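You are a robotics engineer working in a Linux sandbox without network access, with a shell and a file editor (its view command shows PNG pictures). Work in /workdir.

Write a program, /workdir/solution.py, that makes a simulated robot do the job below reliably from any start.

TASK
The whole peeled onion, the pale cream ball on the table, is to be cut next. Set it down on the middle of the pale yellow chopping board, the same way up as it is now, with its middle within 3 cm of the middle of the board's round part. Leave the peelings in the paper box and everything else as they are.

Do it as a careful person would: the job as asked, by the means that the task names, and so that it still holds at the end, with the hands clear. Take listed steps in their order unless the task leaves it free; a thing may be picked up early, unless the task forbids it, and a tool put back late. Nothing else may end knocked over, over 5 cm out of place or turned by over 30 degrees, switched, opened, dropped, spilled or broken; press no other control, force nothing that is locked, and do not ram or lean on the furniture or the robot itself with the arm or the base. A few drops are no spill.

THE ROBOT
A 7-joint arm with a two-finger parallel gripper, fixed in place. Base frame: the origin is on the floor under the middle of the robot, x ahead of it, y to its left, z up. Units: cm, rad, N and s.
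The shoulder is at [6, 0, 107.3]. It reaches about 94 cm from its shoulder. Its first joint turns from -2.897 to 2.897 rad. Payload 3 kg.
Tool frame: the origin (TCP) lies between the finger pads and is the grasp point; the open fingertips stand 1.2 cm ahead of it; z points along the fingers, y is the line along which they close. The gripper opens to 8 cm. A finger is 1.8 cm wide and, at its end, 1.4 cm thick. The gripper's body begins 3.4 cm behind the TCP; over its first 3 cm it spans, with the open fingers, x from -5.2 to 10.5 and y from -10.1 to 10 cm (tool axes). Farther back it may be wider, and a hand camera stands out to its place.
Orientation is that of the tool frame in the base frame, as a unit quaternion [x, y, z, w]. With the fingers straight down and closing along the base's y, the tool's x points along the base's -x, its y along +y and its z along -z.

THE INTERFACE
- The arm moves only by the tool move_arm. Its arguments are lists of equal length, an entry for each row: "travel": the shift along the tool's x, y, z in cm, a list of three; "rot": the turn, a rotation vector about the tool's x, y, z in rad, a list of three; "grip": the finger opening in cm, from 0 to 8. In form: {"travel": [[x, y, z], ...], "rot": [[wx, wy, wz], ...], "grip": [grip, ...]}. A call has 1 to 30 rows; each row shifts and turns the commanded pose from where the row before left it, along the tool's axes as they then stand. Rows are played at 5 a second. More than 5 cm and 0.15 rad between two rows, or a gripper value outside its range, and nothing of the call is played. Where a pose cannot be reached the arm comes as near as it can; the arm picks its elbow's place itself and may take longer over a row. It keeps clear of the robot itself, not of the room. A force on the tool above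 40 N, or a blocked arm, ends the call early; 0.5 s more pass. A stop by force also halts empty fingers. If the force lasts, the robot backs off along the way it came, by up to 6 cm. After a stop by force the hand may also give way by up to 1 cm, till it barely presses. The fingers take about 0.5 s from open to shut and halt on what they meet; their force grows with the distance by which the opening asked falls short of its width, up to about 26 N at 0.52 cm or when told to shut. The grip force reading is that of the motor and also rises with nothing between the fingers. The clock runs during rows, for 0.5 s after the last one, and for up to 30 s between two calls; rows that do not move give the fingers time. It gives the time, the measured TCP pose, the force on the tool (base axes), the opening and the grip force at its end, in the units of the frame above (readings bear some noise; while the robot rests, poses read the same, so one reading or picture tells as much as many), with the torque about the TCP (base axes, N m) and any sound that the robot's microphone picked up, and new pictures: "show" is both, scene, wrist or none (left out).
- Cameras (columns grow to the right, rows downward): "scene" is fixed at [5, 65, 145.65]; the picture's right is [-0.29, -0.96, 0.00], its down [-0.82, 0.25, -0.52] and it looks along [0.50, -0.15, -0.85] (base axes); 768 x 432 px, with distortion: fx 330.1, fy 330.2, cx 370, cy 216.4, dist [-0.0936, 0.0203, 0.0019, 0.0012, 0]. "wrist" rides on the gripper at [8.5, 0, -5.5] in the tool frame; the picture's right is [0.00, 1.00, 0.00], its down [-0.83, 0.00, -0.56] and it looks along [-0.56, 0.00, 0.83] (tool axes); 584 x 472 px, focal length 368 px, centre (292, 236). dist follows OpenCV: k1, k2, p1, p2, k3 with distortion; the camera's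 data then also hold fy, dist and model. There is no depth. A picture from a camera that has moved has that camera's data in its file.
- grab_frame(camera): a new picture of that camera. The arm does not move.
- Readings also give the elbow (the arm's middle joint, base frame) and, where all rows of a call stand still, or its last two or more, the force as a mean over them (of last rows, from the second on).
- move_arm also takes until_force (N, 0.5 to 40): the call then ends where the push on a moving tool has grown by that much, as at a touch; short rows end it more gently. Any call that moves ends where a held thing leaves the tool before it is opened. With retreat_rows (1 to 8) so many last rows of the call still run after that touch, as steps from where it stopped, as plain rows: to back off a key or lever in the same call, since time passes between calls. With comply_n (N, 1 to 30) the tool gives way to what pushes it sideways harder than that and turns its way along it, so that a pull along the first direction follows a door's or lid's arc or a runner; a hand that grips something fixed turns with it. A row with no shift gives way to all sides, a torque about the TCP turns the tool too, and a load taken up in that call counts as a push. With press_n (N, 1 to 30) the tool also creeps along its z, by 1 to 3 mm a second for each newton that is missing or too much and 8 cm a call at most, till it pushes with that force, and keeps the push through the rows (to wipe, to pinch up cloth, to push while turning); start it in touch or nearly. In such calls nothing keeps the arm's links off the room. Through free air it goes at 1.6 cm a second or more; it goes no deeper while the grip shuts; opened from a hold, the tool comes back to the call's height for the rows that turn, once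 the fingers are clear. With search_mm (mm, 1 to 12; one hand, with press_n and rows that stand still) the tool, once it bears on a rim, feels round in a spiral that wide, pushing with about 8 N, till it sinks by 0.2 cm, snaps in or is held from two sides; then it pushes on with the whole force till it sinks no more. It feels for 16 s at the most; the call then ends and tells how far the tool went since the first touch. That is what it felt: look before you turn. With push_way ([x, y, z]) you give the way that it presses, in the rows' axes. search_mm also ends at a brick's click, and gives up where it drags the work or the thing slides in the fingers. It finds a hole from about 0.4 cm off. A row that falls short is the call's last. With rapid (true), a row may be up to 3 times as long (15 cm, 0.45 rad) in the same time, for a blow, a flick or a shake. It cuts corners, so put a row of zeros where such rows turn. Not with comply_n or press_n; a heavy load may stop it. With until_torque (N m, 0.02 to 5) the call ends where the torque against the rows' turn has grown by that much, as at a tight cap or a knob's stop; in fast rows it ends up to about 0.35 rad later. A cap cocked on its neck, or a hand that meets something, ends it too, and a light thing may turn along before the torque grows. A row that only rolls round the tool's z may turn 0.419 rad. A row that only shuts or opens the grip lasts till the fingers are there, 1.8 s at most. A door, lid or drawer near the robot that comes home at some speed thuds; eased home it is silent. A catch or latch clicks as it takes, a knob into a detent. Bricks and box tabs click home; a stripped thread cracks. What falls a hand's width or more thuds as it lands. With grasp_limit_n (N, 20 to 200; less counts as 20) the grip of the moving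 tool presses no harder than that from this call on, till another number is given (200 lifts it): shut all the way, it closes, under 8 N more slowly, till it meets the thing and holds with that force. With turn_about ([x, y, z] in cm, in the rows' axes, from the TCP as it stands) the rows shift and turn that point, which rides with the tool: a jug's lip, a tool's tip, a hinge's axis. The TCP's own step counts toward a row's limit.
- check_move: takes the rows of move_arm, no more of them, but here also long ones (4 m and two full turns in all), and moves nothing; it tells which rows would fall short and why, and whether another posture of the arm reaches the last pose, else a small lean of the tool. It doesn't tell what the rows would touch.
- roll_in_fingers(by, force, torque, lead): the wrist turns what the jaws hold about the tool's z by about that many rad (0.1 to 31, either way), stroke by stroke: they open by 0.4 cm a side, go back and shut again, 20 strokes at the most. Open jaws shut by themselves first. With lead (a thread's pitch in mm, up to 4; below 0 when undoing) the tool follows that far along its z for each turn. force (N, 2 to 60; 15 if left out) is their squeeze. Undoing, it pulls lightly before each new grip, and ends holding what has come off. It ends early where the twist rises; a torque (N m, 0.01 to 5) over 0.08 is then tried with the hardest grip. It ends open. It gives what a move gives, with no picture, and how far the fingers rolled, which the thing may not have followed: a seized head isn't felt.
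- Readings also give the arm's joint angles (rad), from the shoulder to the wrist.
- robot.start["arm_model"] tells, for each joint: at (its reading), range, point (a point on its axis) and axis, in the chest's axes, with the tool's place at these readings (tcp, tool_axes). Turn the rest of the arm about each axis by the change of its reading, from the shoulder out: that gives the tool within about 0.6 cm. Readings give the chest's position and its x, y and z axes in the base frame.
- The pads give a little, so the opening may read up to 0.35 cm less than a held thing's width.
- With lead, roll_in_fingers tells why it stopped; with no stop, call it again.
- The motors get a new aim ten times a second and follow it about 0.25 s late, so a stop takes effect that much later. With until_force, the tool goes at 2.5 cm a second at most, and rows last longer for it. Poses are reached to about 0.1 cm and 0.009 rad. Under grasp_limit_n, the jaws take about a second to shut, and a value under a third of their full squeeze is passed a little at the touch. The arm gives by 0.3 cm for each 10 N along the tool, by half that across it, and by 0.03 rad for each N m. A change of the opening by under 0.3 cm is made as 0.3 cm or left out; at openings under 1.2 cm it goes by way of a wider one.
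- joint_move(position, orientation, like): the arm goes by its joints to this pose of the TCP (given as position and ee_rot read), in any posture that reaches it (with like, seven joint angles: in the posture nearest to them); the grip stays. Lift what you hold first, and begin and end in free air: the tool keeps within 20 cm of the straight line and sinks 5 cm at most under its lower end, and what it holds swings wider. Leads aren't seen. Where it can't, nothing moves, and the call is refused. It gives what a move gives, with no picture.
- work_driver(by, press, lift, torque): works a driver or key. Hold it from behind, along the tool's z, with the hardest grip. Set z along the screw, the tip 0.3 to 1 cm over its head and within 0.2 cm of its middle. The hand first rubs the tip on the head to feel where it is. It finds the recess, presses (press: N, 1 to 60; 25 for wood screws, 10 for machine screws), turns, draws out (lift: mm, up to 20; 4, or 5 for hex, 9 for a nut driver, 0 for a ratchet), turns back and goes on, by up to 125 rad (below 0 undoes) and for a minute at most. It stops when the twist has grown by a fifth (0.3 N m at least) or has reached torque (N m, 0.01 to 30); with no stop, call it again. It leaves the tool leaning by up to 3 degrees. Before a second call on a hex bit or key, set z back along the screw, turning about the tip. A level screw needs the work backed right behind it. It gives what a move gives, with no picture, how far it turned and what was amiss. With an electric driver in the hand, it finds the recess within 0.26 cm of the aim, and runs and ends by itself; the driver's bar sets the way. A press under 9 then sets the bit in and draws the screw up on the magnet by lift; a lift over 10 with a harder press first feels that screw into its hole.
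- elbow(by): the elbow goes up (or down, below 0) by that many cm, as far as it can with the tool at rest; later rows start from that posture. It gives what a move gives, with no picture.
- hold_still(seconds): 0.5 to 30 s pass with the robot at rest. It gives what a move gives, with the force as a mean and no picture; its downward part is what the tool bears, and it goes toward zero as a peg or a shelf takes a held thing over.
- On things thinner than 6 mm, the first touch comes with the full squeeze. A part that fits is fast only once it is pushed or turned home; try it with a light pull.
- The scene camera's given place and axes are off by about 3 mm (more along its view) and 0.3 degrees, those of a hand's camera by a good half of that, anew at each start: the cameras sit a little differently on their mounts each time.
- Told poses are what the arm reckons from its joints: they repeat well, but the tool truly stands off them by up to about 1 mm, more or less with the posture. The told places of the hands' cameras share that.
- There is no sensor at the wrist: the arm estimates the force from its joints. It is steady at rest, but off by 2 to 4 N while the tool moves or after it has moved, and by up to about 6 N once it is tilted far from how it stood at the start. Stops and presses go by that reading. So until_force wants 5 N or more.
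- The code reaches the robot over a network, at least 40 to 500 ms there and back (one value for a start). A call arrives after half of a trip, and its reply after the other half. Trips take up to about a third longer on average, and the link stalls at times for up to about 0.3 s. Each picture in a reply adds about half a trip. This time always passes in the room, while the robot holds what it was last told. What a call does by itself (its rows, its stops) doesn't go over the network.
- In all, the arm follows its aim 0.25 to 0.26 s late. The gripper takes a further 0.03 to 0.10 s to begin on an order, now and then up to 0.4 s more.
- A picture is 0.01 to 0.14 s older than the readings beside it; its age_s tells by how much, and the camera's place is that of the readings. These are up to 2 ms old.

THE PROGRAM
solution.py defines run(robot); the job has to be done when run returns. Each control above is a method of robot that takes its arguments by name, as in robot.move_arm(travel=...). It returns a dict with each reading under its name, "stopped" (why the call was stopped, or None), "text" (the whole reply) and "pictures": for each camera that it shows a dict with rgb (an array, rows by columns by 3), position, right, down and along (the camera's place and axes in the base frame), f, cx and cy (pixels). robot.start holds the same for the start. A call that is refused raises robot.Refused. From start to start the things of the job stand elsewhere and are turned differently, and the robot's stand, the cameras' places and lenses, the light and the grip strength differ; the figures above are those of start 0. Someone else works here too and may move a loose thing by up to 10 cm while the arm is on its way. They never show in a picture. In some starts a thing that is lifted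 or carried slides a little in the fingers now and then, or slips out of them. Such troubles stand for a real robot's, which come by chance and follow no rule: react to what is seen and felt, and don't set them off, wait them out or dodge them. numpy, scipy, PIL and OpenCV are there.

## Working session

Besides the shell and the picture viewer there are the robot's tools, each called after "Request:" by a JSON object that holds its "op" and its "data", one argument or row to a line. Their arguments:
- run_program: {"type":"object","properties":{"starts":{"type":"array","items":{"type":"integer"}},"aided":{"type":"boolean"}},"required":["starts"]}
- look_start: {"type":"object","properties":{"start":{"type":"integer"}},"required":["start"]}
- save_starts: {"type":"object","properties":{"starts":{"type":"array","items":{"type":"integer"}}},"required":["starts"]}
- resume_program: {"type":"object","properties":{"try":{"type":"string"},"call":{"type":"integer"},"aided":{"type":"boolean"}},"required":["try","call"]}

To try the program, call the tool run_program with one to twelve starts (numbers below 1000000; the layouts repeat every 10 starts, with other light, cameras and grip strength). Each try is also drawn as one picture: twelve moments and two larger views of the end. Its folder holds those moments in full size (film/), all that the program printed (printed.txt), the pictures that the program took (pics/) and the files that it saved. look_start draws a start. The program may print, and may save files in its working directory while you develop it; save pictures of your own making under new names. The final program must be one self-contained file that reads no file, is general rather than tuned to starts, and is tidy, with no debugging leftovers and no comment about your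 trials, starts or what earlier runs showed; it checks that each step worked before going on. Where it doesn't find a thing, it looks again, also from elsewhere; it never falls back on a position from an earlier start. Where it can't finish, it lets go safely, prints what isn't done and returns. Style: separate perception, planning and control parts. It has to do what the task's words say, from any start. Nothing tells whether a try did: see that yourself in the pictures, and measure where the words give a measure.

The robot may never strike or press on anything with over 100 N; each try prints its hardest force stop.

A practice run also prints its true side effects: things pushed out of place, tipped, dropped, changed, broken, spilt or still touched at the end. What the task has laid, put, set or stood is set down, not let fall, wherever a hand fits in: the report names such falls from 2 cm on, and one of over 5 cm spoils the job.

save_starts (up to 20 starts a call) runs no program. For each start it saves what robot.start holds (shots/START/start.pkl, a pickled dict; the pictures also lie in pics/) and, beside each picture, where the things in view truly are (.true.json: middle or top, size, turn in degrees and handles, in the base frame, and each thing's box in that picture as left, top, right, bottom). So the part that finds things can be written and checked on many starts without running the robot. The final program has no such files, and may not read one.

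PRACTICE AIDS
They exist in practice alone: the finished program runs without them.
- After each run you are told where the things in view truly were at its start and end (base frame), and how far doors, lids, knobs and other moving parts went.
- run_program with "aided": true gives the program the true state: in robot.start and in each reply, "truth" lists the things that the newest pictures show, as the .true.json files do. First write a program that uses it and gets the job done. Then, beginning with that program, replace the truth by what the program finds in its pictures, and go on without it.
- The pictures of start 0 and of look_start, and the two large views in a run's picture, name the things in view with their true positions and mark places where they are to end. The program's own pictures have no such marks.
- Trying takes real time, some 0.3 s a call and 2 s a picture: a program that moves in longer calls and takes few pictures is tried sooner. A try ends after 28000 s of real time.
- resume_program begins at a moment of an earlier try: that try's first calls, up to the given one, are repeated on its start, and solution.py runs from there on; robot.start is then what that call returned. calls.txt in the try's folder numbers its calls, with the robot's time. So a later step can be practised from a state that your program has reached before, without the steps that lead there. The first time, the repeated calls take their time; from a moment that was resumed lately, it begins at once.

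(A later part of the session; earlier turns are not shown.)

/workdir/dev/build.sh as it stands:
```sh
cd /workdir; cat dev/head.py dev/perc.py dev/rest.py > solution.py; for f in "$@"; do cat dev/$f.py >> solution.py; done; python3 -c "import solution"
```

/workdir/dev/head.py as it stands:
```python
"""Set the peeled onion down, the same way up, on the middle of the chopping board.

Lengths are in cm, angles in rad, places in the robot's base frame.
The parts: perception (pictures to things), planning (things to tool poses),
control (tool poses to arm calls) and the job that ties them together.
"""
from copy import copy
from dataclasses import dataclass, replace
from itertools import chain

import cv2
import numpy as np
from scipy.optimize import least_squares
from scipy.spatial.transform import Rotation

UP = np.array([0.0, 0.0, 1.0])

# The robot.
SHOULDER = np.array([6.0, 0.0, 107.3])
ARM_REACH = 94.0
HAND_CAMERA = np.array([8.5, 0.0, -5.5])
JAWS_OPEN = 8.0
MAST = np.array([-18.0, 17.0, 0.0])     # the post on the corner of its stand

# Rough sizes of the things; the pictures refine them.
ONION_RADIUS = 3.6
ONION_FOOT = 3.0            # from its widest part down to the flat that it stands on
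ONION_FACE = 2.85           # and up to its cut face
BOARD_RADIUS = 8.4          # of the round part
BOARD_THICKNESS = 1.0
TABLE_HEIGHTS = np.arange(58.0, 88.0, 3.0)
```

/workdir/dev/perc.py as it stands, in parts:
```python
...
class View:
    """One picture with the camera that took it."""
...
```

```bash
cd /workdir; sleep 100; cut -c1-200 dev/t10.out; cat dev/sweep.py; cat > dev/cast.py <<'E'


# ---- development: exaggerated colour casts, and a blinded check of the board
def dev_run(robot):
    global find_board
    key = int(round(robot.start['position'][0] * 100 + robot.start['position'][1] * 100))
    gains = [(1.2, 1, .8), (.85, 1, 1.17), (1.05, 1.03, .82), (1.3, 1.3, 1.3), (1.08, .95, .95), (.6, .6, .6)]
    gain = np.array(gains[key % 6]); blind = key % 4 == 0
    print('gain', gain, 'blind', blind)
    init = View.__init__
    def cast(self, picture):
        init(self, dict(picture, rgb=np.clip(picture['rgb'] * gain, 0, 255)))
    View.__init__ = cast
    fb = find_board
    if blind:
        find_board = lambda *a: None if len(a) > 3 else fb(*a)
    _run(robot)
E
sh dev/build.sh trace cast
```

```text
(1, 1, 1) plate 0 of 180  
    board 233 of 233 [[0.6, 0.63, 0.64, 0.68], [0.7, 0.81, 0.83, 0.97]]
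(1.12, 1, 0.88) plate 0 of 180  
    board 233 of 233 [[0.62, 0.64, 0.66, 0.69], [0.9, 0.91, 0.93, 0.98]]
(1.0, 1.0, 0.82) plate 0 of 180  
    board 233 of 233 [[0.6, 0.63, 0.64, 0.67], [0.95, 0.96, 0.97, 0.99]]
(0.85, 0.85, 0.7) plate 0 of 180  
    board 233 of 233 [[0.6, 0.63, 0.64, 0.67], [0.95, 0.96, 0.97, 0.99]]
(0.88, 1, 1.12) plate 0 of 180  
    board 233 of 233 [[0.54, 0.59, 0.62, 0.65], [0.35, 0.77, 0.79, 0.92]]
(1.3, 1.3, 1.3) plate 0 of 180  
    board 230 of 233 [[0.55, 0.6, 0.62, 0.66], [0.69, 0.76, 0.79, 0.91]]

def dev_run(robot):
    job = Job(robot)
    T = [t for t in robot.start['truth'] if t['name'] == 'peeled onion'][0]['centre']
    for pose in survey_poses(job.arm.pose, job.search_height):
        for s in job.likely_onions(job.go_look(pose)):
            if level_gap(s.centre, np.array(T)) > 6:
                m = job.measure_onion(s)
                print('false', s.centre.round(), round(s.support, 2), '->', m and m.centre.round())
        short = np.linalg.norm(job.arm.pose.position - pose.position)
        if short > 1: print('short', pose.position.round(), round(short))
    rng = np.random.default_rng(int(abs(robot.start['position'][0]) * 100))
    locate = job.locate_board; done = []
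    def shifted():
        locate()
        if not done:
            done.append(1)
            a = bearing(job.board.centre) + np.pi + rng.uniform(-1.2, 1.2)
            job.board = replace(job.board, centre=job.board.centre + rng.uniform(5, 9) * level(a))
            print('pretend board', job.board.centre.round(1))
    job.locate_board = shifted
    print('undone', job.do())
```

Request:
{"op": "run_program", "data": {
  "starts": [967385,417,178496,325,347,390618,343,310],
  "aided": true
}}

```text
start 967385: the program ran to its end; ended at 70 s after 43 calls; force stops 0; side effects: none; picture: runs/029_start967385/film.png
truly, at the start (base frame, cm): peeled onion middle [19.3, 45.2, 74.9], turned -95.0 degrees; bamboo chopping board top [16.4, 70.0, 73.0], turned -135.0 degrees; bamboo chopping board middle [16.4, 68.5, 72.5], turned -109.0 degrees
truly, at the end (base frame, cm): peeled onion middle [16.6, 69.4, 75.9], turned -95.0 degrees; bamboo chopping board top [16.4, 70.0, 73.0], turned -135.0 degrees; bamboo chopping board middle [16.4, 68.5, 72.5], turned -109.0 degrees; carrot peeling middle [20.7, 83.8, 74.3], turned -134.0 degrees; carrot peeling middle [21.8, 84.0, 74.6], turned -131.0 degrees; onion skin middle [25.3, 86.1, 75.1], turned -139.0 degrees; onion skin middle [22.8, 85.8, 74.4], turned -135.0 degrees; outer onion layer middle [19.8, 87.3, 75.1], turned -135.0 degrees; onion skin middle [18.3, 88.3, 73.7], turned -135.0 degrees; folded paper box middle [23.8, 89.4, 74.0], turned -146.0 degrees; onion end middle [29.0, 89.7, 72.6], turned -115.0 degrees; curry plate middle [-6.4, 79.2, 74.2], turned -135.0 degrees; spoon middle [7.1, 95.5, 72.9], turned -130.0 degrees
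gain [1.08 0.95 0.95] blind False
The onion stands 0.4 cm from the board's middle.
Done.

start 417: the program ran to its end; ended at 149 s after 93 calls; force stops 0; side effects: none; picture: runs/029_start417/film.png
truly, at the start (base frame, cm): peeled onion middle [23.0, 46.4, 74.9], turned 106.0 degrees; bamboo chopping board top [20.0, 73.5, 73.0], turned -135.0 degrees
truly, at the end (base frame, cm): peeled onion middle [20.5, 72.6, 75.9], turned 105.0 degrees; bamboo chopping board middle [19.9, 72.1, 72.5], turned -109.0 degrees; carrot peeling middle [24.2, 87.4, 74.3], turned -134.0 degrees; carrot peeling middle [25.3, 87.5, 74.6], turned -131.0 degrees; onion skin middle [28.8, 89.6, 75.1], turned -139.0 degrees; onion skin middle [26.3, 89.4, 74.4], turned -135.0 degrees; outer onion layer middle [23.4, 90.8, 75.1], turned -135.0 degrees; onion skin middle [21.8, 91.9, 73.7], turned -135.0 degrees; folded paper box middle [27.3, 92.9, 74.0], turned -146.0 degrees; onion end middle [32.5, 93.3, 72.6], turned -115.0 degrees; curry plate middle [-2.8, 82.7, 74.2], turned -135.0 degrees; onion end middle [29.7, 97.7, 73.2], turned 65.0 degrees; spoon middle [10.6, 99.0, 72.9], turned -130.0 degrees; garlic skin middle [37.7, 102.0, 72.6], turned -55.0 degrees; garlic clove in its skin middle [38.7, 102.7, 72.7], turned -55.0 degrees; small black dish middle [47.0, 99.4, 73.0], turned -135.0 degrees
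gain [1.2 1.  0.8] blind True
Setback: the onion is no longer where it was.
Setback: the board is no longer where it was.
The onion stands 0.4 cm from the board's middle.
Done.

start 178496: the program ran to its end; ended at 56 s after 43 calls; force stops 0; side effects: none; picture: runs/029_start178496/film.png
truly, at the start (base frame, cm): peeled onion middle [17.5, 47.9, 74.9], turned 117.0 degrees; bamboo chopping board top [20.0, 73.5, 73.0], turned -135.0 degrees
truly, at the end (base frame, cm): peeled onion middle [19.8, 73.0, 75.9], turned 118.0 degrees; bamboo chopping board top [20.0, 73.5, 73.0], turned -135.0 degrees; bamboo chopping board middle [19.9, 72.1, 72.5], turned -109.0 degrees; carrot peeling middle [24.2, 87.4, 74.3], turned -134.0 degrees; carrot peeling middle [25.3, 87.5, 74.6], turned -131.0 degrees; onion skin middle [28.8, 89.6, 75.1], turned -139.0 degrees; onion skin middle [26.3, 89.4, 74.4], turned -135.0 degrees; outer onion layer middle [23.4, 90.8, 75.1], turned -135.0 degrees; onion skin middle [21.8, 91.9, 73.7], turned -135.0 degrees; folded paper box middle [27.3, 92.9, 74.0], turned -146.0 degrees; onion end middle [32.5, 93.3, 72.6], turned -115.0 degrees; curry plate middle [-2.8, 82.7, 74.2], turned -135.0 degrees; spoon middle [10.6, 99.0, 72.9], turned -130.0 degrees; upper handle of the garlic press middle [25.9, 112.9, 75.2], turned to -0.0 degrees (shut 0.0, open 125.0)
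truly, parts that move: upper handle of the garlic press turns from 0 (shut) to 125 (open) degrees: -0 at the start, -0 to -0 on the way, -0 at the end
gain [1.05 1.03 0.82] blind False
The onion stands 0.5 cm from the board's middle.
Done.

start 325: the program ran to its end; ended at 71 s after 54 calls; force stops 0; side effects: none; picture: runs/029_start325/film.png
truly, at the start (base frame, cm): peeled onion middle [19.3, 45.2, 74.9], turned -95.0 degrees; bamboo chopping board top [16.5, 70.0, 73.0], turned -135.0 degrees
truly, at the end (base frame, cm): peeled onion middle [16.7, 69.3, 75.9], turned -96.0 degrees; bamboo chopping board middle [16.4, 68.5, 72.5], turned -109.0 degrees; carrot peeling middle [20.7, 83.8, 74.3], turned -134.0 degrees; carrot peeling middle [21.8, 84.0, 74.6], turned -131.0 degrees; onion skin middle [25.3, 86.1, 75.1], turned -139.0 degrees; onion skin middle [22.8, 85.8, 74.4], turned -135.0 degrees; outer onion layer middle [19.8, 87.3, 75.1], turned -135.0 degrees; onion skin middle [18.3, 88.3, 73.7], turned -135.0 degrees; folded paper box middle [23.8, 89.4, 74.0], turned -146.0 degrees; onion end middle [29.0, 89.7, 72.6], turned -115.0 degrees; curry plate middle [-6.4, 79.2, 74.2], turned -135.0 degrees; spoon middle [7.1, 95.5, 72.9], turned -130.0 degrees
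gain [0.6 0.6 0.6] blind False
Setback: the onion is no longer where it was.
The onion stands 0.3 cm from the board's middle.
Done.

start 347: the program ran to its end; ended at 110 s after 73 calls; force stops 0; side effects: none; picture: runs/029_start347/film.png
truly, at the start (base frame, cm): peeled onion middle [23.0, 46.4, 74.9], turned 106.0 degrees; bamboo chopping board top [20.0, 73.5, 73.0], turned -135.0 degrees; bamboo chopping board middle [19.9, 72.1, 72.5], turned -109.0 degrees; curry plate middle [-2.8, 82.7, 74.2], turned -135.0 degrees
truly, at the end (base frame, cm): peeled onion middle [20.2, 72.9, 75.9], turned 111.0 degrees; bamboo chopping board middle [19.9, 72.1, 72.5], turned -109.0 degrees; carrot peeling middle [24.2, 87.4, 74.3], turned -134.0 degrees; carrot peeling middle [25.3, 87.5, 74.6], turned -131.0 degrees; onion skin middle [28.8, 89.6, 75.1], turned -139.0 degrees; onion skin middle [26.3, 89.4, 74.4], turned -135.0 degrees; outer onion layer middle [23.4, 90.8, 75.1], turned -135.0 degrees; onion skin middle [21.8, 91.9, 73.7], turned -135.0 degrees; folded paper box middle [27.3, 92.9, 74.0], turned -146.0 degrees; onion end middle [32.5, 93.3, 72.6], turned -115.0 degrees; curry plate middle [-2.8, 82.7, 74.2], turned -135.0 degrees; onion end middle [29.7, 97.7, 73.2], turned 65.0 degrees; spoon middle [10.6, 99.0, 72.9], turned -130.0 degrees; garlic skin middle [37.7, 102.0, 72.6], turned -55.0 degrees; garlic clove in its skin middle [38.7, 102.7, 72.7], turned -55.0 degrees; small black dish middle [47.0, 99.4, 73.0], turned -135.0 degrees
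gain [1.2 1.  0.8] blind False
Setback: the onion is no longer where it was.
Setback: the onion slipped in the fingers.
The onion stands 0.4 cm from the board's middle.
Done.

start 390618: the program ran to its end; ended at 152 s after 101 calls; force stops 0; side effects: none; picture: runs/029_start390618/film.png
truly, at the start (base frame, cm): peeled onion middle [31.0, 48.6, 74.9], turned 53.0 degrees; bamboo chopping board top [20.0, 66.5, 73.0], turned -135.0 degrees; bamboo chopping board middle [19.9, 65.0, 72.5], turned -109.0 degrees
truly, at the end (base frame, cm): peeled onion middle [20.0, 65.9, 75.9], turned 64.0 degrees; bamboo chopping board middle [19.9, 65.0, 72.5], turned -109.0 degrees; carrot peeling middle [24.2, 80.3, 74.3], turned -134.0 degrees; carrot peeling middle [25.3, 80.5, 74.6], turned -131.0 degrees; onion skin middle [26.3, 82.3, 74.4], turned -135.0 degrees; onion skin middle [28.8, 82.6, 75.1], turned -139.0 degrees; outer onion layer middle [23.4, 83.7, 75.1], turned -135.0 degrees; onion skin middle [21.8, 84.8, 73.7], turned -135.0 degrees; folded paper box middle [27.3, 85.9, 74.0], turned -146.0 degrees; onion end middle [32.6, 86.2, 72.6], turned -115.0 degrees; curry plate middle [-2.8, 75.7, 74.2], turned -135.0 degrees; onion end middle [29.7, 90.7, 73.2], turned 65.0 degrees; spoon middle [10.6, 91.9, 72.9], turned -130.0 degrees
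truly, parts that move: upper handle of the garlic press turns from 0 (shut) to 125 (open) degrees: -0 at the start, -0 to -0 on the way, -0 at the end
gain [1.08 0.95 0.95] blind True
Setback: the onion is no longer where it was.
Setback: the board is no longer where it was.
Setback: the onion slipped in the fingers.
The onion stands 0.1 cm from the board's middle.
Done.

start 343: the program ran to its end; ended at 141 s after 93 calls; force stops 0; side effects: none; picture: runs/029_start343/film.png
truly, at the start (base frame, cm): peeled onion middle [5.6, 52.7, 74.9], turned -51.0 degrees; bamboo chopping board top [12.9, 73.5, 73.0], turned -135.0 degrees
truly, at the end (base frame, cm): peeled onion middle [13.3, 73.2, 75.9], turned -49.0 degrees; bamboo chopping board middle [12.9, 72.1, 72.5], turned -109.0 degrees; carrot peeling middle [17.1, 87.4, 74.3], turned -134.0 degrees; carrot peeling middle [18.3, 87.5, 74.6], turned -131.0 degrees; onion skin middle [21.7, 89.6, 75.1], turned -139.0 degrees; onion skin middle [19.2, 89.4, 74.4], turned -135.0 degrees; outer onion layer middle [16.3, 90.8, 75.1], turned -135.0 degrees; onion skin middle [14.7, 91.9, 73.7], turned -135.0 degrees; folded paper box middle [20.2, 92.9, 74.0], turned -146.0 degrees; onion end middle [25.5, 93.3, 72.6], turned -115.0 degrees; curry plate middle [-9.9, 82.7, 74.2], turned -135.0 degrees; onion end middle [22.6, 97.7, 73.2], turned 65.0 degrees; spoon middle [3.5, 99.0, 72.9], turned -130.0 degrees; dial middle [27.9, 111.4, 76.8], turned to 0.0 degrees (shut 0.0, open 355.0); upper handle of the garlic press middle [18.8, 112.9, 75.2], turned to -0.0 degrees (shut 0.0, open 125.0)
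truly, parts that move: upper handle of the garlic press turns from 0 (shut) to 125 (open) degrees: -0 at the start, -0 to -0 on the way, -0 at the end; dial turns from 0 (shut) to 355 (open) degrees: 0 at the start, 0 to 0 on the way, 0 at the end
gain [1.2 1.  0.8] blind True
Setback: the board is no longer where it was.
Setback: the onion is no longer where it was.
The onion stands 0.2 cm from the board's middle.
Done.

start 310: the program ran to its end; ended at 76 s after 43 calls; force stops 0; side effects: none; picture: runs/029_start310/film.png
truly, at the start (base frame, cm): peeled onion middle [37.9, 55.2, 74.9], turned 151.0 degrees; bamboo chopping board top [23.5, 70.0, 73.0], turned -135.0 degrees; bamboo chopping board middle [23.5, 68.5, 72.5], turned -109.0 degrees
truly, at the end (base frame, cm): peeled onion middle [23.7, 69.6, 75.9], turned 152.0 degrees; bamboo chopping board middle [23.5, 68.5, 72.5], turned -109.0 degrees; carrot peeling middle [27.7, 83.9, 74.3], turned -134.0 degrees; carrot peeling middle [28.9, 84.0, 74.6], turned -131.0 degrees; onion skin middle [32.3, 86.1, 75.1], turned -139.0 degrees; onion skin middle [29.8, 85.8, 74.4], turned -135.0 degrees; outer onion layer middle [26.9, 87.3, 75.1], turned -135.0 degrees; onion skin middle [25.3, 88.3, 73.7], turned -135.0 degrees; folded paper box middle [30.8, 89.4, 74.0], turned -146.0 degrees; onion end middle [36.1, 89.7, 72.6], turned -115.0 degrees; curry plate middle [0.7, 79.2, 74.2], turned -135.0 degrees; onion end middle [33.2, 94.2, 73.2], turned 65.0 degrees; spoon middle [14.1, 95.5, 72.9], turned -130.0 degrees; garlic skin middle [41.2, 98.5, 72.6], turned -55.0 degrees; garlic clove in its skin middle [42.2, 99.2, 72.7], turned -55.0 degrees; small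 black dish middle [50.5, 95.8, 73.0], turned -135.0 degrees
gain [1.3 1.3 1.3] blind False
The onion stands 0.3 cm from the board's middle.
Done.
```

```bash
cd /workdir; sh dev/build.sh; awk 'length>100' solution.py | wc -l; grep -n "truth\|trace\|open(\|dev_run" solution.py; tail -4 solution.py
```

```text
0

def run(robot):
    undone = Job(robot).do()
    print(f"Not done: {undone}." if undone else "Done.")
```

Request:
{"op": "run_program", "data": {
  "starts": [734050,845161,956272,167383,278494,389505,490616,501727,612838,723949,834155,945267]
}}

```text
start 734050: the program ran to its end; ended at 88 s after 71 calls; force stops 0; side effects: none; picture: runs/030_start734050/film.png
truly, at the start (base frame, cm): peeled onion middle [37.9, 55.2, 74.9], turned 151.0 degrees; bamboo chopping board top [23.5, 70.0, 73.0], turned -135.0 degrees; curry plate middle [0.7, 79.2, 74.2], turned -135.0 degrees
truly, at the end (base frame, cm): peeled onion middle [23.4, 69.6, 75.9], turned 155.0 degrees; bamboo chopping board top [23.5, 70.0, 73.0], turned -135.0 degrees; bamboo chopping board middle [23.5, 68.5, 72.5], turned -109.0 degrees; carrot peeling middle [27.7, 83.9, 74.3], turned -134.0 degrees; carrot peeling middle [28.9, 84.0, 74.6], turned -131.0 degrees; onion skin middle [32.3, 86.1, 75.1], turned -139.0 degrees; onion skin middle [29.8, 85.8, 74.4], turned -135.0 degrees; outer onion layer middle [26.9, 87.3, 75.1], turned -135.0 degrees; onion skin middle [25.3, 88.3, 73.7], turned -135.0 degrees; folded paper box middle [30.8, 89.4, 74.0], turned -146.0 degrees; curry plate middle [0.7, 79.2, 74.2], turned -135.0 degrees; spoon middle [14.1, 95.5, 72.9], turned -130.0 degrees
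Setback: the onion is no longer where it was.
Setback: the onion slipped in the fingers.
The onion stands 0.3 cm from the board's middle.
Done.

start 845161: the program ran to its end; ended at 84 s after 52 calls; force stops 0; side effects: none; picture: runs/030_start845161/film.png
truly, at the start (base frame, cm): peeled onion middle [35.9, 61.0, 74.9], turned -152.0 degrees; bamboo chopping board top [16.4, 70.0, 73.0], turned -135.0 degrees
truly, at the end (base frame, cm): peeled onion middle [16.4, 69.5, 75.9], turned -151.0 degrees; bamboo chopping board middle [16.4, 68.5, 72.5], turned -109.0 degrees; carrot peeling middle [20.7, 83.8, 74.3], turned -134.0 degrees; carrot peeling middle [21.8, 84.0, 74.6], turned -131.0 degrees; onion skin middle [25.3, 86.1, 75.1], turned -139.0 degrees; onion skin middle [22.8, 85.8, 74.4], turned -135.0 degrees; outer onion layer middle [19.8, 87.3, 75.1], turned -135.0 degrees; onion skin middle [18.3, 88.3, 73.7], turned -135.0 degrees; folded paper box middle [23.8, 89.4, 74.0], turned -146.0 degrees; onion end middle [29.0, 89.7, 72.6], turned -115.0 degrees; curry plate middle [-6.4, 79.2, 74.2], turned -135.0 degrees; spoon middle [7.1, 95.5, 72.9], turned -130.0 degrees; garlic skin middle [43.0, 88.5, 72.6], turned -125.0 degrees; garlic clove in its skin middle [44.0, 87.8, 72.7], turned -125.0 degrees; peeled garlic clove middle [43.0, 94.2, 72.9], turned -22.0 degrees; block of curry roux middle [50.2, 87.2, 73.3], turned -135.0 degrees
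Setback: the onion is no longer where it was.
The onion stands 0.5 cm from the board's middle.
Done.

start 956272: the program ran to its end; ended at 79 s after 54 calls; force stops 0; side effects: none; picture: runs/030_start956272/film.png
truly, at the start (base frame, cm): peeled onion middle [31.5, 53.5, 74.9], turned 37.0 degrees; bamboo chopping board top [23.5, 77.1, 73.0], turned -135.0 degrees; bamboo chopping board middle [23.5, 75.6, 72.5], turned -109.0 degrees
truly, at the end (base frame, cm): peeled onion middle [23.4, 76.5, 75.9], turned 39.0 degrees; bamboo chopping board middle [23.5, 75.6, 72.5], turned -109.0 degrees; carrot peeling middle [27.7, 90.9, 74.3], turned -134.0 degrees; carrot peeling middle [28.9, 91.1, 74.6], turned -131.0 degrees; onion skin middle [32.3, 93.2, 75.1], turned -139.0 degrees; onion skin middle [29.8, 92.9, 74.4], turned -135.0 degrees; outer onion layer middle [26.9, 94.3, 75.1], turned -135.0 degrees; onion skin middle [25.3, 95.4, 73.7], turned -135.0 degrees; folded paper box middle [30.8, 96.5, 74.0], turned -146.0 degrees; curry plate middle [0.7, 86.3, 74.2], turned -135.0 degrees; spoon middle [14.1, 102.5, 72.9], turned -130.0 degrees
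Setback: the onion is no longer where it was.
The onion stands 0.5 cm from the board's middle.
Done.

start 167383: the program ran to its end; ended at 90 s after 59 calls; force stops 0; side effects: none; picture: runs/030_start167383/film.png
truly, at the start (base frame, cm): peeled onion middle [5.6, 52.7, 74.9], turned -52.0 degrees; bamboo chopping board top [12.9, 73.5, 73.0], turned -135.0 degrees; bamboo chopping board middle [12.9, 72.1, 72.5], turned -109.0 degrees
truly, at the end (base frame, cm): peeled onion middle [13.2, 73.2, 75.9], turned -47.0 degrees; bamboo chopping board middle [12.9, 72.1, 72.5], turned -109.0 degrees; carrot peeling middle [17.1, 87.4, 74.3], turned -134.0 degrees; carrot peeling middle [18.3, 87.5, 74.6], turned -131.0 degrees; onion skin middle [21.8, 89.6, 75.1], turned -139.0 degrees; onion skin middle [19.2, 89.4, 74.4], turned -135.0 degrees; outer onion layer middle [16.3, 90.8, 75.1], turned -135.0 degrees; onion skin middle [14.7, 91.9, 73.7], turned -135.0 degrees; folded paper box middle [20.2, 92.9, 74.0], turned -146.0 degrees; onion end middle [25.5, 93.3, 72.6], turned -115.0 degrees; curry plate middle [-9.9, 82.7, 74.2], turned -135.0 degrees; onion end middle [22.6, 97.7, 73.2], turned 65.0 degrees; spoon middle [3.5, 99.0, 72.9], turned -130.0 degrees; upper handle of the garlic press middle [18.9, 112.9, 75.2], turned to -0.0 degrees (shut 0.0, open 125.0)
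truly, parts that move: upper handle of the garlic press turns from 0 (shut) to 125 (open) degrees: -0 at the start, -0 to -0 on the way, -0 at the end
Setback: the onion slipped in the fingers.
The onion stands 0.1 cm from the board's middle.
Done.

start 278494: the program ran to its end; ended at 71 s after 43 calls; force stops 0; side effects: none; picture: runs/030_start278494/film.png
truly, at the start (base frame, cm): peeled onion middle [26.9, 49.0, 74.9], turned -160.0 degrees; bamboo chopping board top [20.0, 73.5, 73.0], turned -135.0 degrees
truly, at the end (base frame, cm): peeled onion middle [20.4, 73.3, 75.9], turned -160.0 degrees; bamboo chopping board middle [19.9, 72.1, 72.5], turned -109.0 degrees; carrot peeling middle [24.2, 87.4, 74.3], turned -134.0 degrees; carrot peeling middle [25.3, 87.5, 74.6], turned -131.0 degrees; onion skin middle [28.8, 89.6, 75.1], turned -139.0 degrees; onion skin middle [26.3, 89.4, 74.4], turned -135.0 degrees; outer onion layer middle [23.4, 90.8, 75.1], turned -135.0 degrees; onion skin middle [21.8, 91.9, 73.7], turned -135.0 degrees; folded paper box middle [27.3, 92.9, 74.0], turned -146.0 degrees; onion end middle [32.5, 93.3, 72.6], turned -115.0 degrees; curry plate middle [-2.8, 82.7, 74.2], turned -135.0 degrees; spoon middle [10.6, 99.0, 72.9], turned -130.0 degrees; garlic skin middle [46.5, 92.1, 72.6], turned -125.0 degrees; peeled garlic clove middle [46.6, 97.7, 72.9], turned -22.0 degrees; block of curry roux middle [53.7, 90.7, 73.3], turned -135.0 degrees; small black dish middle [47.0, 99.4, 73.0], turned -135.0 degrees
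truly, parts that move: upper handle of the garlic press turns from 0 (shut) to 125 (open) degrees: -0 at the start, -0 to -0 on the way, -0 at the end
The onion stands 0.2 cm from the board's middle.
Done.

start 389505: the program ran to its end; ended at 55 s after 43 calls; force stops 0; side effects: none; picture: runs/030_start389505/film.png
truly, at the start (base frame, cm): peeled onion middle [19.3, 45.2, 74.9], turned -95.0 degrees; bamboo chopping board top [16.4, 70.0, 73.0], turned -135.0 degrees
truly, at the end (base frame, cm): peeled onion middle [17.0, 69.7, 75.9], turned -95.0 degrees; bamboo chopping board top [16.4, 70.0, 73.0], turned -135.0 degrees; bamboo chopping board middle [16.4, 68.5, 72.5], turned -109.0 degrees; carrot peeling middle [20.7, 83.8, 74.3], turned -134.0 degrees; carrot peeling middle [21.8, 84.0, 74.6], turned -131.0 degrees; onion skin middle [25.3, 86.1, 75.1], turned -139.0 degrees; onion skin middle [22.8, 85.8, 74.4], turned -135.0 degrees; outer onion layer middle [19.8, 87.3, 75.1], turned -135.0 degrees; onion skin middle [18.3, 88.3, 73.7], turned -135.0 degrees; folded paper box middle [23.8, 89.4, 74.0], turned -146.0 degrees; onion end middle [29.0, 89.7, 72.6], turned -115.0 degrees; curry plate middle [-6.4, 79.2, 74.2], turned -135.0 degrees; spoon middle [7.1, 95.5, 72.9], turned -130.0 degrees
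The onion stands 0.2 cm from the board's middle.
Done.

start 490616: the program ran to its end; ended at 53 s after 43 calls; force stops 0; side effects: none; picture: runs/030_start490616/film.png
truly, at the start (base frame, cm): peeled onion middle [17.5, 47.9, 74.9], turned 117.0 degrees; bamboo chopping board top [20.0, 73.5, 73.0], turned -135.0 degrees
truly, at the end (base frame, cm): peeled onion middle [20.4, 73.5, 75.9], turned 116.0 degrees; bamboo chopping board middle [19.9, 72.1, 72.5], turned -109.0 degrees; carrot peeling middle [24.2, 87.4, 74.3], turned -134.0 degrees; carrot peeling middle [25.3, 87.5, 74.6], turned -131.0 degrees; onion skin middle [28.8, 89.6, 75.1], turned -139.0 degrees; onion skin middle [26.3, 89.4, 74.4], turned -135.0 degrees; outer onion layer middle [23.4, 90.8, 75.1], turned -135.0 degrees; onion skin middle [21.8, 91.9, 73.7], turned -135.0 degrees; folded paper box middle [27.3, 92.9, 74.0], turned -146.0 degrees; onion end middle [32.5, 93.3, 72.6], turned -115.0 degrees; curry plate middle [-2.8, 82.7, 74.2], turned -135.0 degrees; onion end middle [29.7, 97.7, 73.2], turned 65.0 degrees; spoon middle [10.6, 99.0, 72.9], turned -130.0 degrees
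The onion stands 0.5 cm from the board's middle.
Done.

start 501727: the program ran to its end; ended at 109 s after 83 calls; force stops 0; side effects: none; picture: runs/030_start501727/film.png
truly, at the start (base frame, cm): peeled onion middle [23.0, 46.4, 74.9], turned 106.0 degrees; bamboo chopping board top [20.0, 73.5, 73.0], turned -135.0 degrees
truly, at the end (base frame, cm): peeled onion middle [20.1, 72.8, 75.9], turned 113.0 degrees; bamboo chopping board middle [20.0, 72.1, 72.5], turned -109.0 degrees; carrot peeling middle [24.2, 87.4, 74.3], turned -134.0 degrees; carrot peeling middle [25.3, 87.5, 74.6], turned -131.0 degrees; onion skin middle [26.3, 89.4, 74.4], turned -135.0 degrees; onion skin middle [28.8, 89.6, 75.1], turned -139.0 degrees; outer onion layer middle [23.4, 90.8, 75.1], turned -135.0 degrees; onion skin middle [21.8, 91.9, 73.7], turned -135.0 degrees; folded paper box middle [27.3, 92.9, 74.0], turned -146.0 degrees; onion end middle [32.6, 93.3, 72.6], turned -115.0 degrees; curry plate middle [-2.8, 82.7, 74.2], turned -135.0 degrees; onion end middle [29.7, 97.7, 73.2], turned 65.0 degrees; spoon middle [10.6, 99.0, 72.9], turned -130.0 degrees; garlic skin middle [46.5, 92.1, 72.6], turned -125.0 degrees; garlic clove in its skin middle [47.6, 91.4, 72.7], turned -125.0 degrees; garlic skin middle [37.7, 102.0, 72.6], turned -55.0 degrees
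Setback: the onion slipped in the fingers.
Setback: the onion slipped in the fingers.
The onion stands 0.3 cm from the board's middle.
Done.

start 612838: the program ran to its end; ended at 94 s after 62 calls; force stops 0; side effects: none; picture: runs/030_start612838/film.png
truly, at the start (base frame, cm): peeled onion middle [31.0, 48.6, 74.9], turned 53.0 degrees; bamboo chopping board top [20.0, 66.5, 73.0], turned -135.0 degrees; bamboo chopping board middle [19.9, 65.0, 72.5], turned -109.0 degrees; curry plate middle [-2.8, 75.7, 74.2], turned -135.0 degrees
truly, at the end (base frame, cm): peeled onion middle [20.4, 66.5, 75.9], turned 62.0 degrees; bamboo chopping board middle [19.9, 65.0, 72.5], turned -109.0 degrees; carrot peeling middle [24.2, 80.3, 74.3], turned -134.0 degrees; carrot peeling middle [25.3, 80.5, 74.6], turned -131.0 degrees; onion skin middle [28.8, 82.6, 75.1], turned -139.0 degrees; onion skin middle [26.3, 82.3, 74.4], turned -135.0 degrees; outer onion layer middle [23.4, 83.7, 75.1], turned -135.0 degrees; onion skin middle [21.8, 84.8, 73.7], turned -135.0 degrees; folded paper box middle [27.3, 85.9, 74.0], turned -146.0 degrees; onion end middle [32.6, 86.2, 72.6], turned -115.0 degrees; curry plate middle [-2.8, 75.7, 74.2], turned -135.0 degrees; spoon middle [10.6, 91.9, 72.9], turned -130.0 degrees
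Setback: the onion slipped in the fingers.
The onion stands 0.4 cm from the board's middle.
Done.

start 723949: the program ran to its end; ended at 58 s after 41 calls; force stops 0; side effects: none; picture: runs/030_start723949/film.png
truly, at the start (base frame, cm): peeled onion middle [31.0, 61.2, 74.9], turned 94.0 degrees; bamboo chopping board top [20.0, 80.6, 73.0], turned -135.0 degrees
truly, at the end (base frame, cm): peeled onion middle [20.1, 80.1, 75.9], turned 94.0 degrees; bamboo chopping board middle [20.0, 79.2, 72.5], turned -109.0 degrees; carrot peeling middle [24.2, 94.5, 74.3], turned -134.0 degrees; carrot peeling middle [25.3, 94.6, 74.6], turned -131.0 degrees; onion skin middle [28.8, 96.7, 75.1], turned -139.0 degrees; onion skin middle [26.3, 96.4, 74.4], turned -135.0 degrees; outer onion layer middle [23.4, 97.9, 75.1], turned -135.0 degrees; onion skin middle [21.8, 98.9, 73.7], turned -135.0 degrees; folded paper box middle [27.3, 100.0, 74.0], turned -146.0 degrees; onion end middle [32.6, 100.3, 72.6], turned -115.0 degrees; curry plate middle [-2.8, 89.8, 74.2], turned -135.0 degrees; onion end middle [29.7, 104.8, 73.2], turned 65.0 degrees; spoon middle [10.6, 106.1, 72.9], turned -130.0 degrees; garlic skin middle [46.5, 99.1, 72.6], turned -125.0 degrees; garlic clove in its skin middle [47.6, 98.4, 72.7], turned -125.0 degrees; garlic skin middle [37.7, 109.1, 72.6], turned -55.0 degrees
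The onion stands 0.1 cm from the board's middle.
Done.

start 834155: the program ran to its end; ended at 80 s after 54 calls; force stops 0; side effects: none; picture: runs/030_start834155/film.png
truly, at the start (base frame, cm): peeled onion middle [19.3, 45.2, 74.9], turned -95.0 degrees; bamboo chopping board top [16.4, 70.0, 73.0], turned -135.0 degrees; bamboo chopping board middle [16.4, 68.5, 72.5], turned -109.0 degrees
truly, at the end (base frame, cm): peeled onion middle [16.8, 69.4, 75.9], turned -94.0 degrees; bamboo chopping board middle [16.4, 68.5, 72.5], turned -109.0 degrees; carrot peeling middle [20.7, 83.8, 74.3], turned -134.0 degrees; carrot peeling middle [21.8, 84.0, 74.6], turned -131.0 degrees; onion skin middle [25.3, 86.1, 75.1], turned -139.0 degrees; onion skin middle [22.8, 85.8, 74.4], turned -135.0 degrees; outer onion layer middle [19.8, 87.3, 75.1], turned -135.0 degrees; onion skin middle [18.3, 88.3, 73.7], turned -135.0 degrees; folded paper box middle [23.8, 89.4, 74.0], turned -146.0 degrees; onion end middle [29.0, 89.7, 72.6], turned -115.0 degrees; curry plate middle [-6.4, 79.2, 74.2], turned -135.0 degrees; onion end middle [26.1, 94.2, 73.2], turned 65.0 degrees; spoon middle [7.1, 95.5, 72.9], turned -130.0 degrees; garlic skin middle [34.2, 98.5, 72.6], turned -55.0 degrees; garlic clove in its skin middle [35.2, 99.2, 72.7], turned -55.0 degrees; dial middle [31.4, 107.8, 76.8], turned to 0.0 degrees (shut 0.0, open 355.0)
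truly, parts that move: upper handle of the garlic press turns from 0 (shut) to 125 (open) degrees: -0 at the start, -0 to -0 on the way, -0 at the end; dial turns from 0 (shut) to 355 (open) degrees: 0 at the start, 0 to 0 on the way, 0 at the end
Setback: the onion is no longer where it was.
The onion stands 0.3 cm from the board's middle.
Done.

start 945267: the program ran to its end; ended at 58 s after 43 calls; force stops 0; side effects: none; picture: runs/030_start945267/film.png
truly, at the start (base frame, cm): peeled onion middle [23.0, 46.4, 74.9], turned 106.0 degrees; bamboo chopping board top [20.0, 73.5, 73.0], turned -135.0 degrees; curry plate middle [-2.8, 82.7, 74.2], turned -135.0 degrees
truly, at the end (base frame, cm): peeled onion middle [20.2, 73.4, 75.9], turned 106.0 degrees; bamboo chopping board middle [20.0, 72.1, 72.5], turned -109.0 degrees; carrot peeling middle [24.2, 87.4, 74.3], turned -134.0 degrees; carrot peeling middle [25.3, 87.5, 74.6], turned -131.0 degrees; onion skin middle [28.8, 89.6, 75.1], turned -139.0 degrees; onion skin middle [26.3, 89.4, 74.4], turned -135.0 degrees; outer onion layer middle [23.4, 90.8, 75.1], turned -135.0 degrees; onion skin middle [21.8, 91.9, 73.7], turned -135.0 degrees; folded paper box middle [27.3, 92.9, 74.0], turned -146.0 degrees; onion end middle [32.6, 93.3, 72.6], turned -115.0 degrees; curry plate middle [-2.8, 82.7, 74.2], turned -135.0 degrees; spoon middle [10.6, 99.0, 72.9], turned -130.0 degrees
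The onion stands 0.2 cm from the board's middle.
Done.
```

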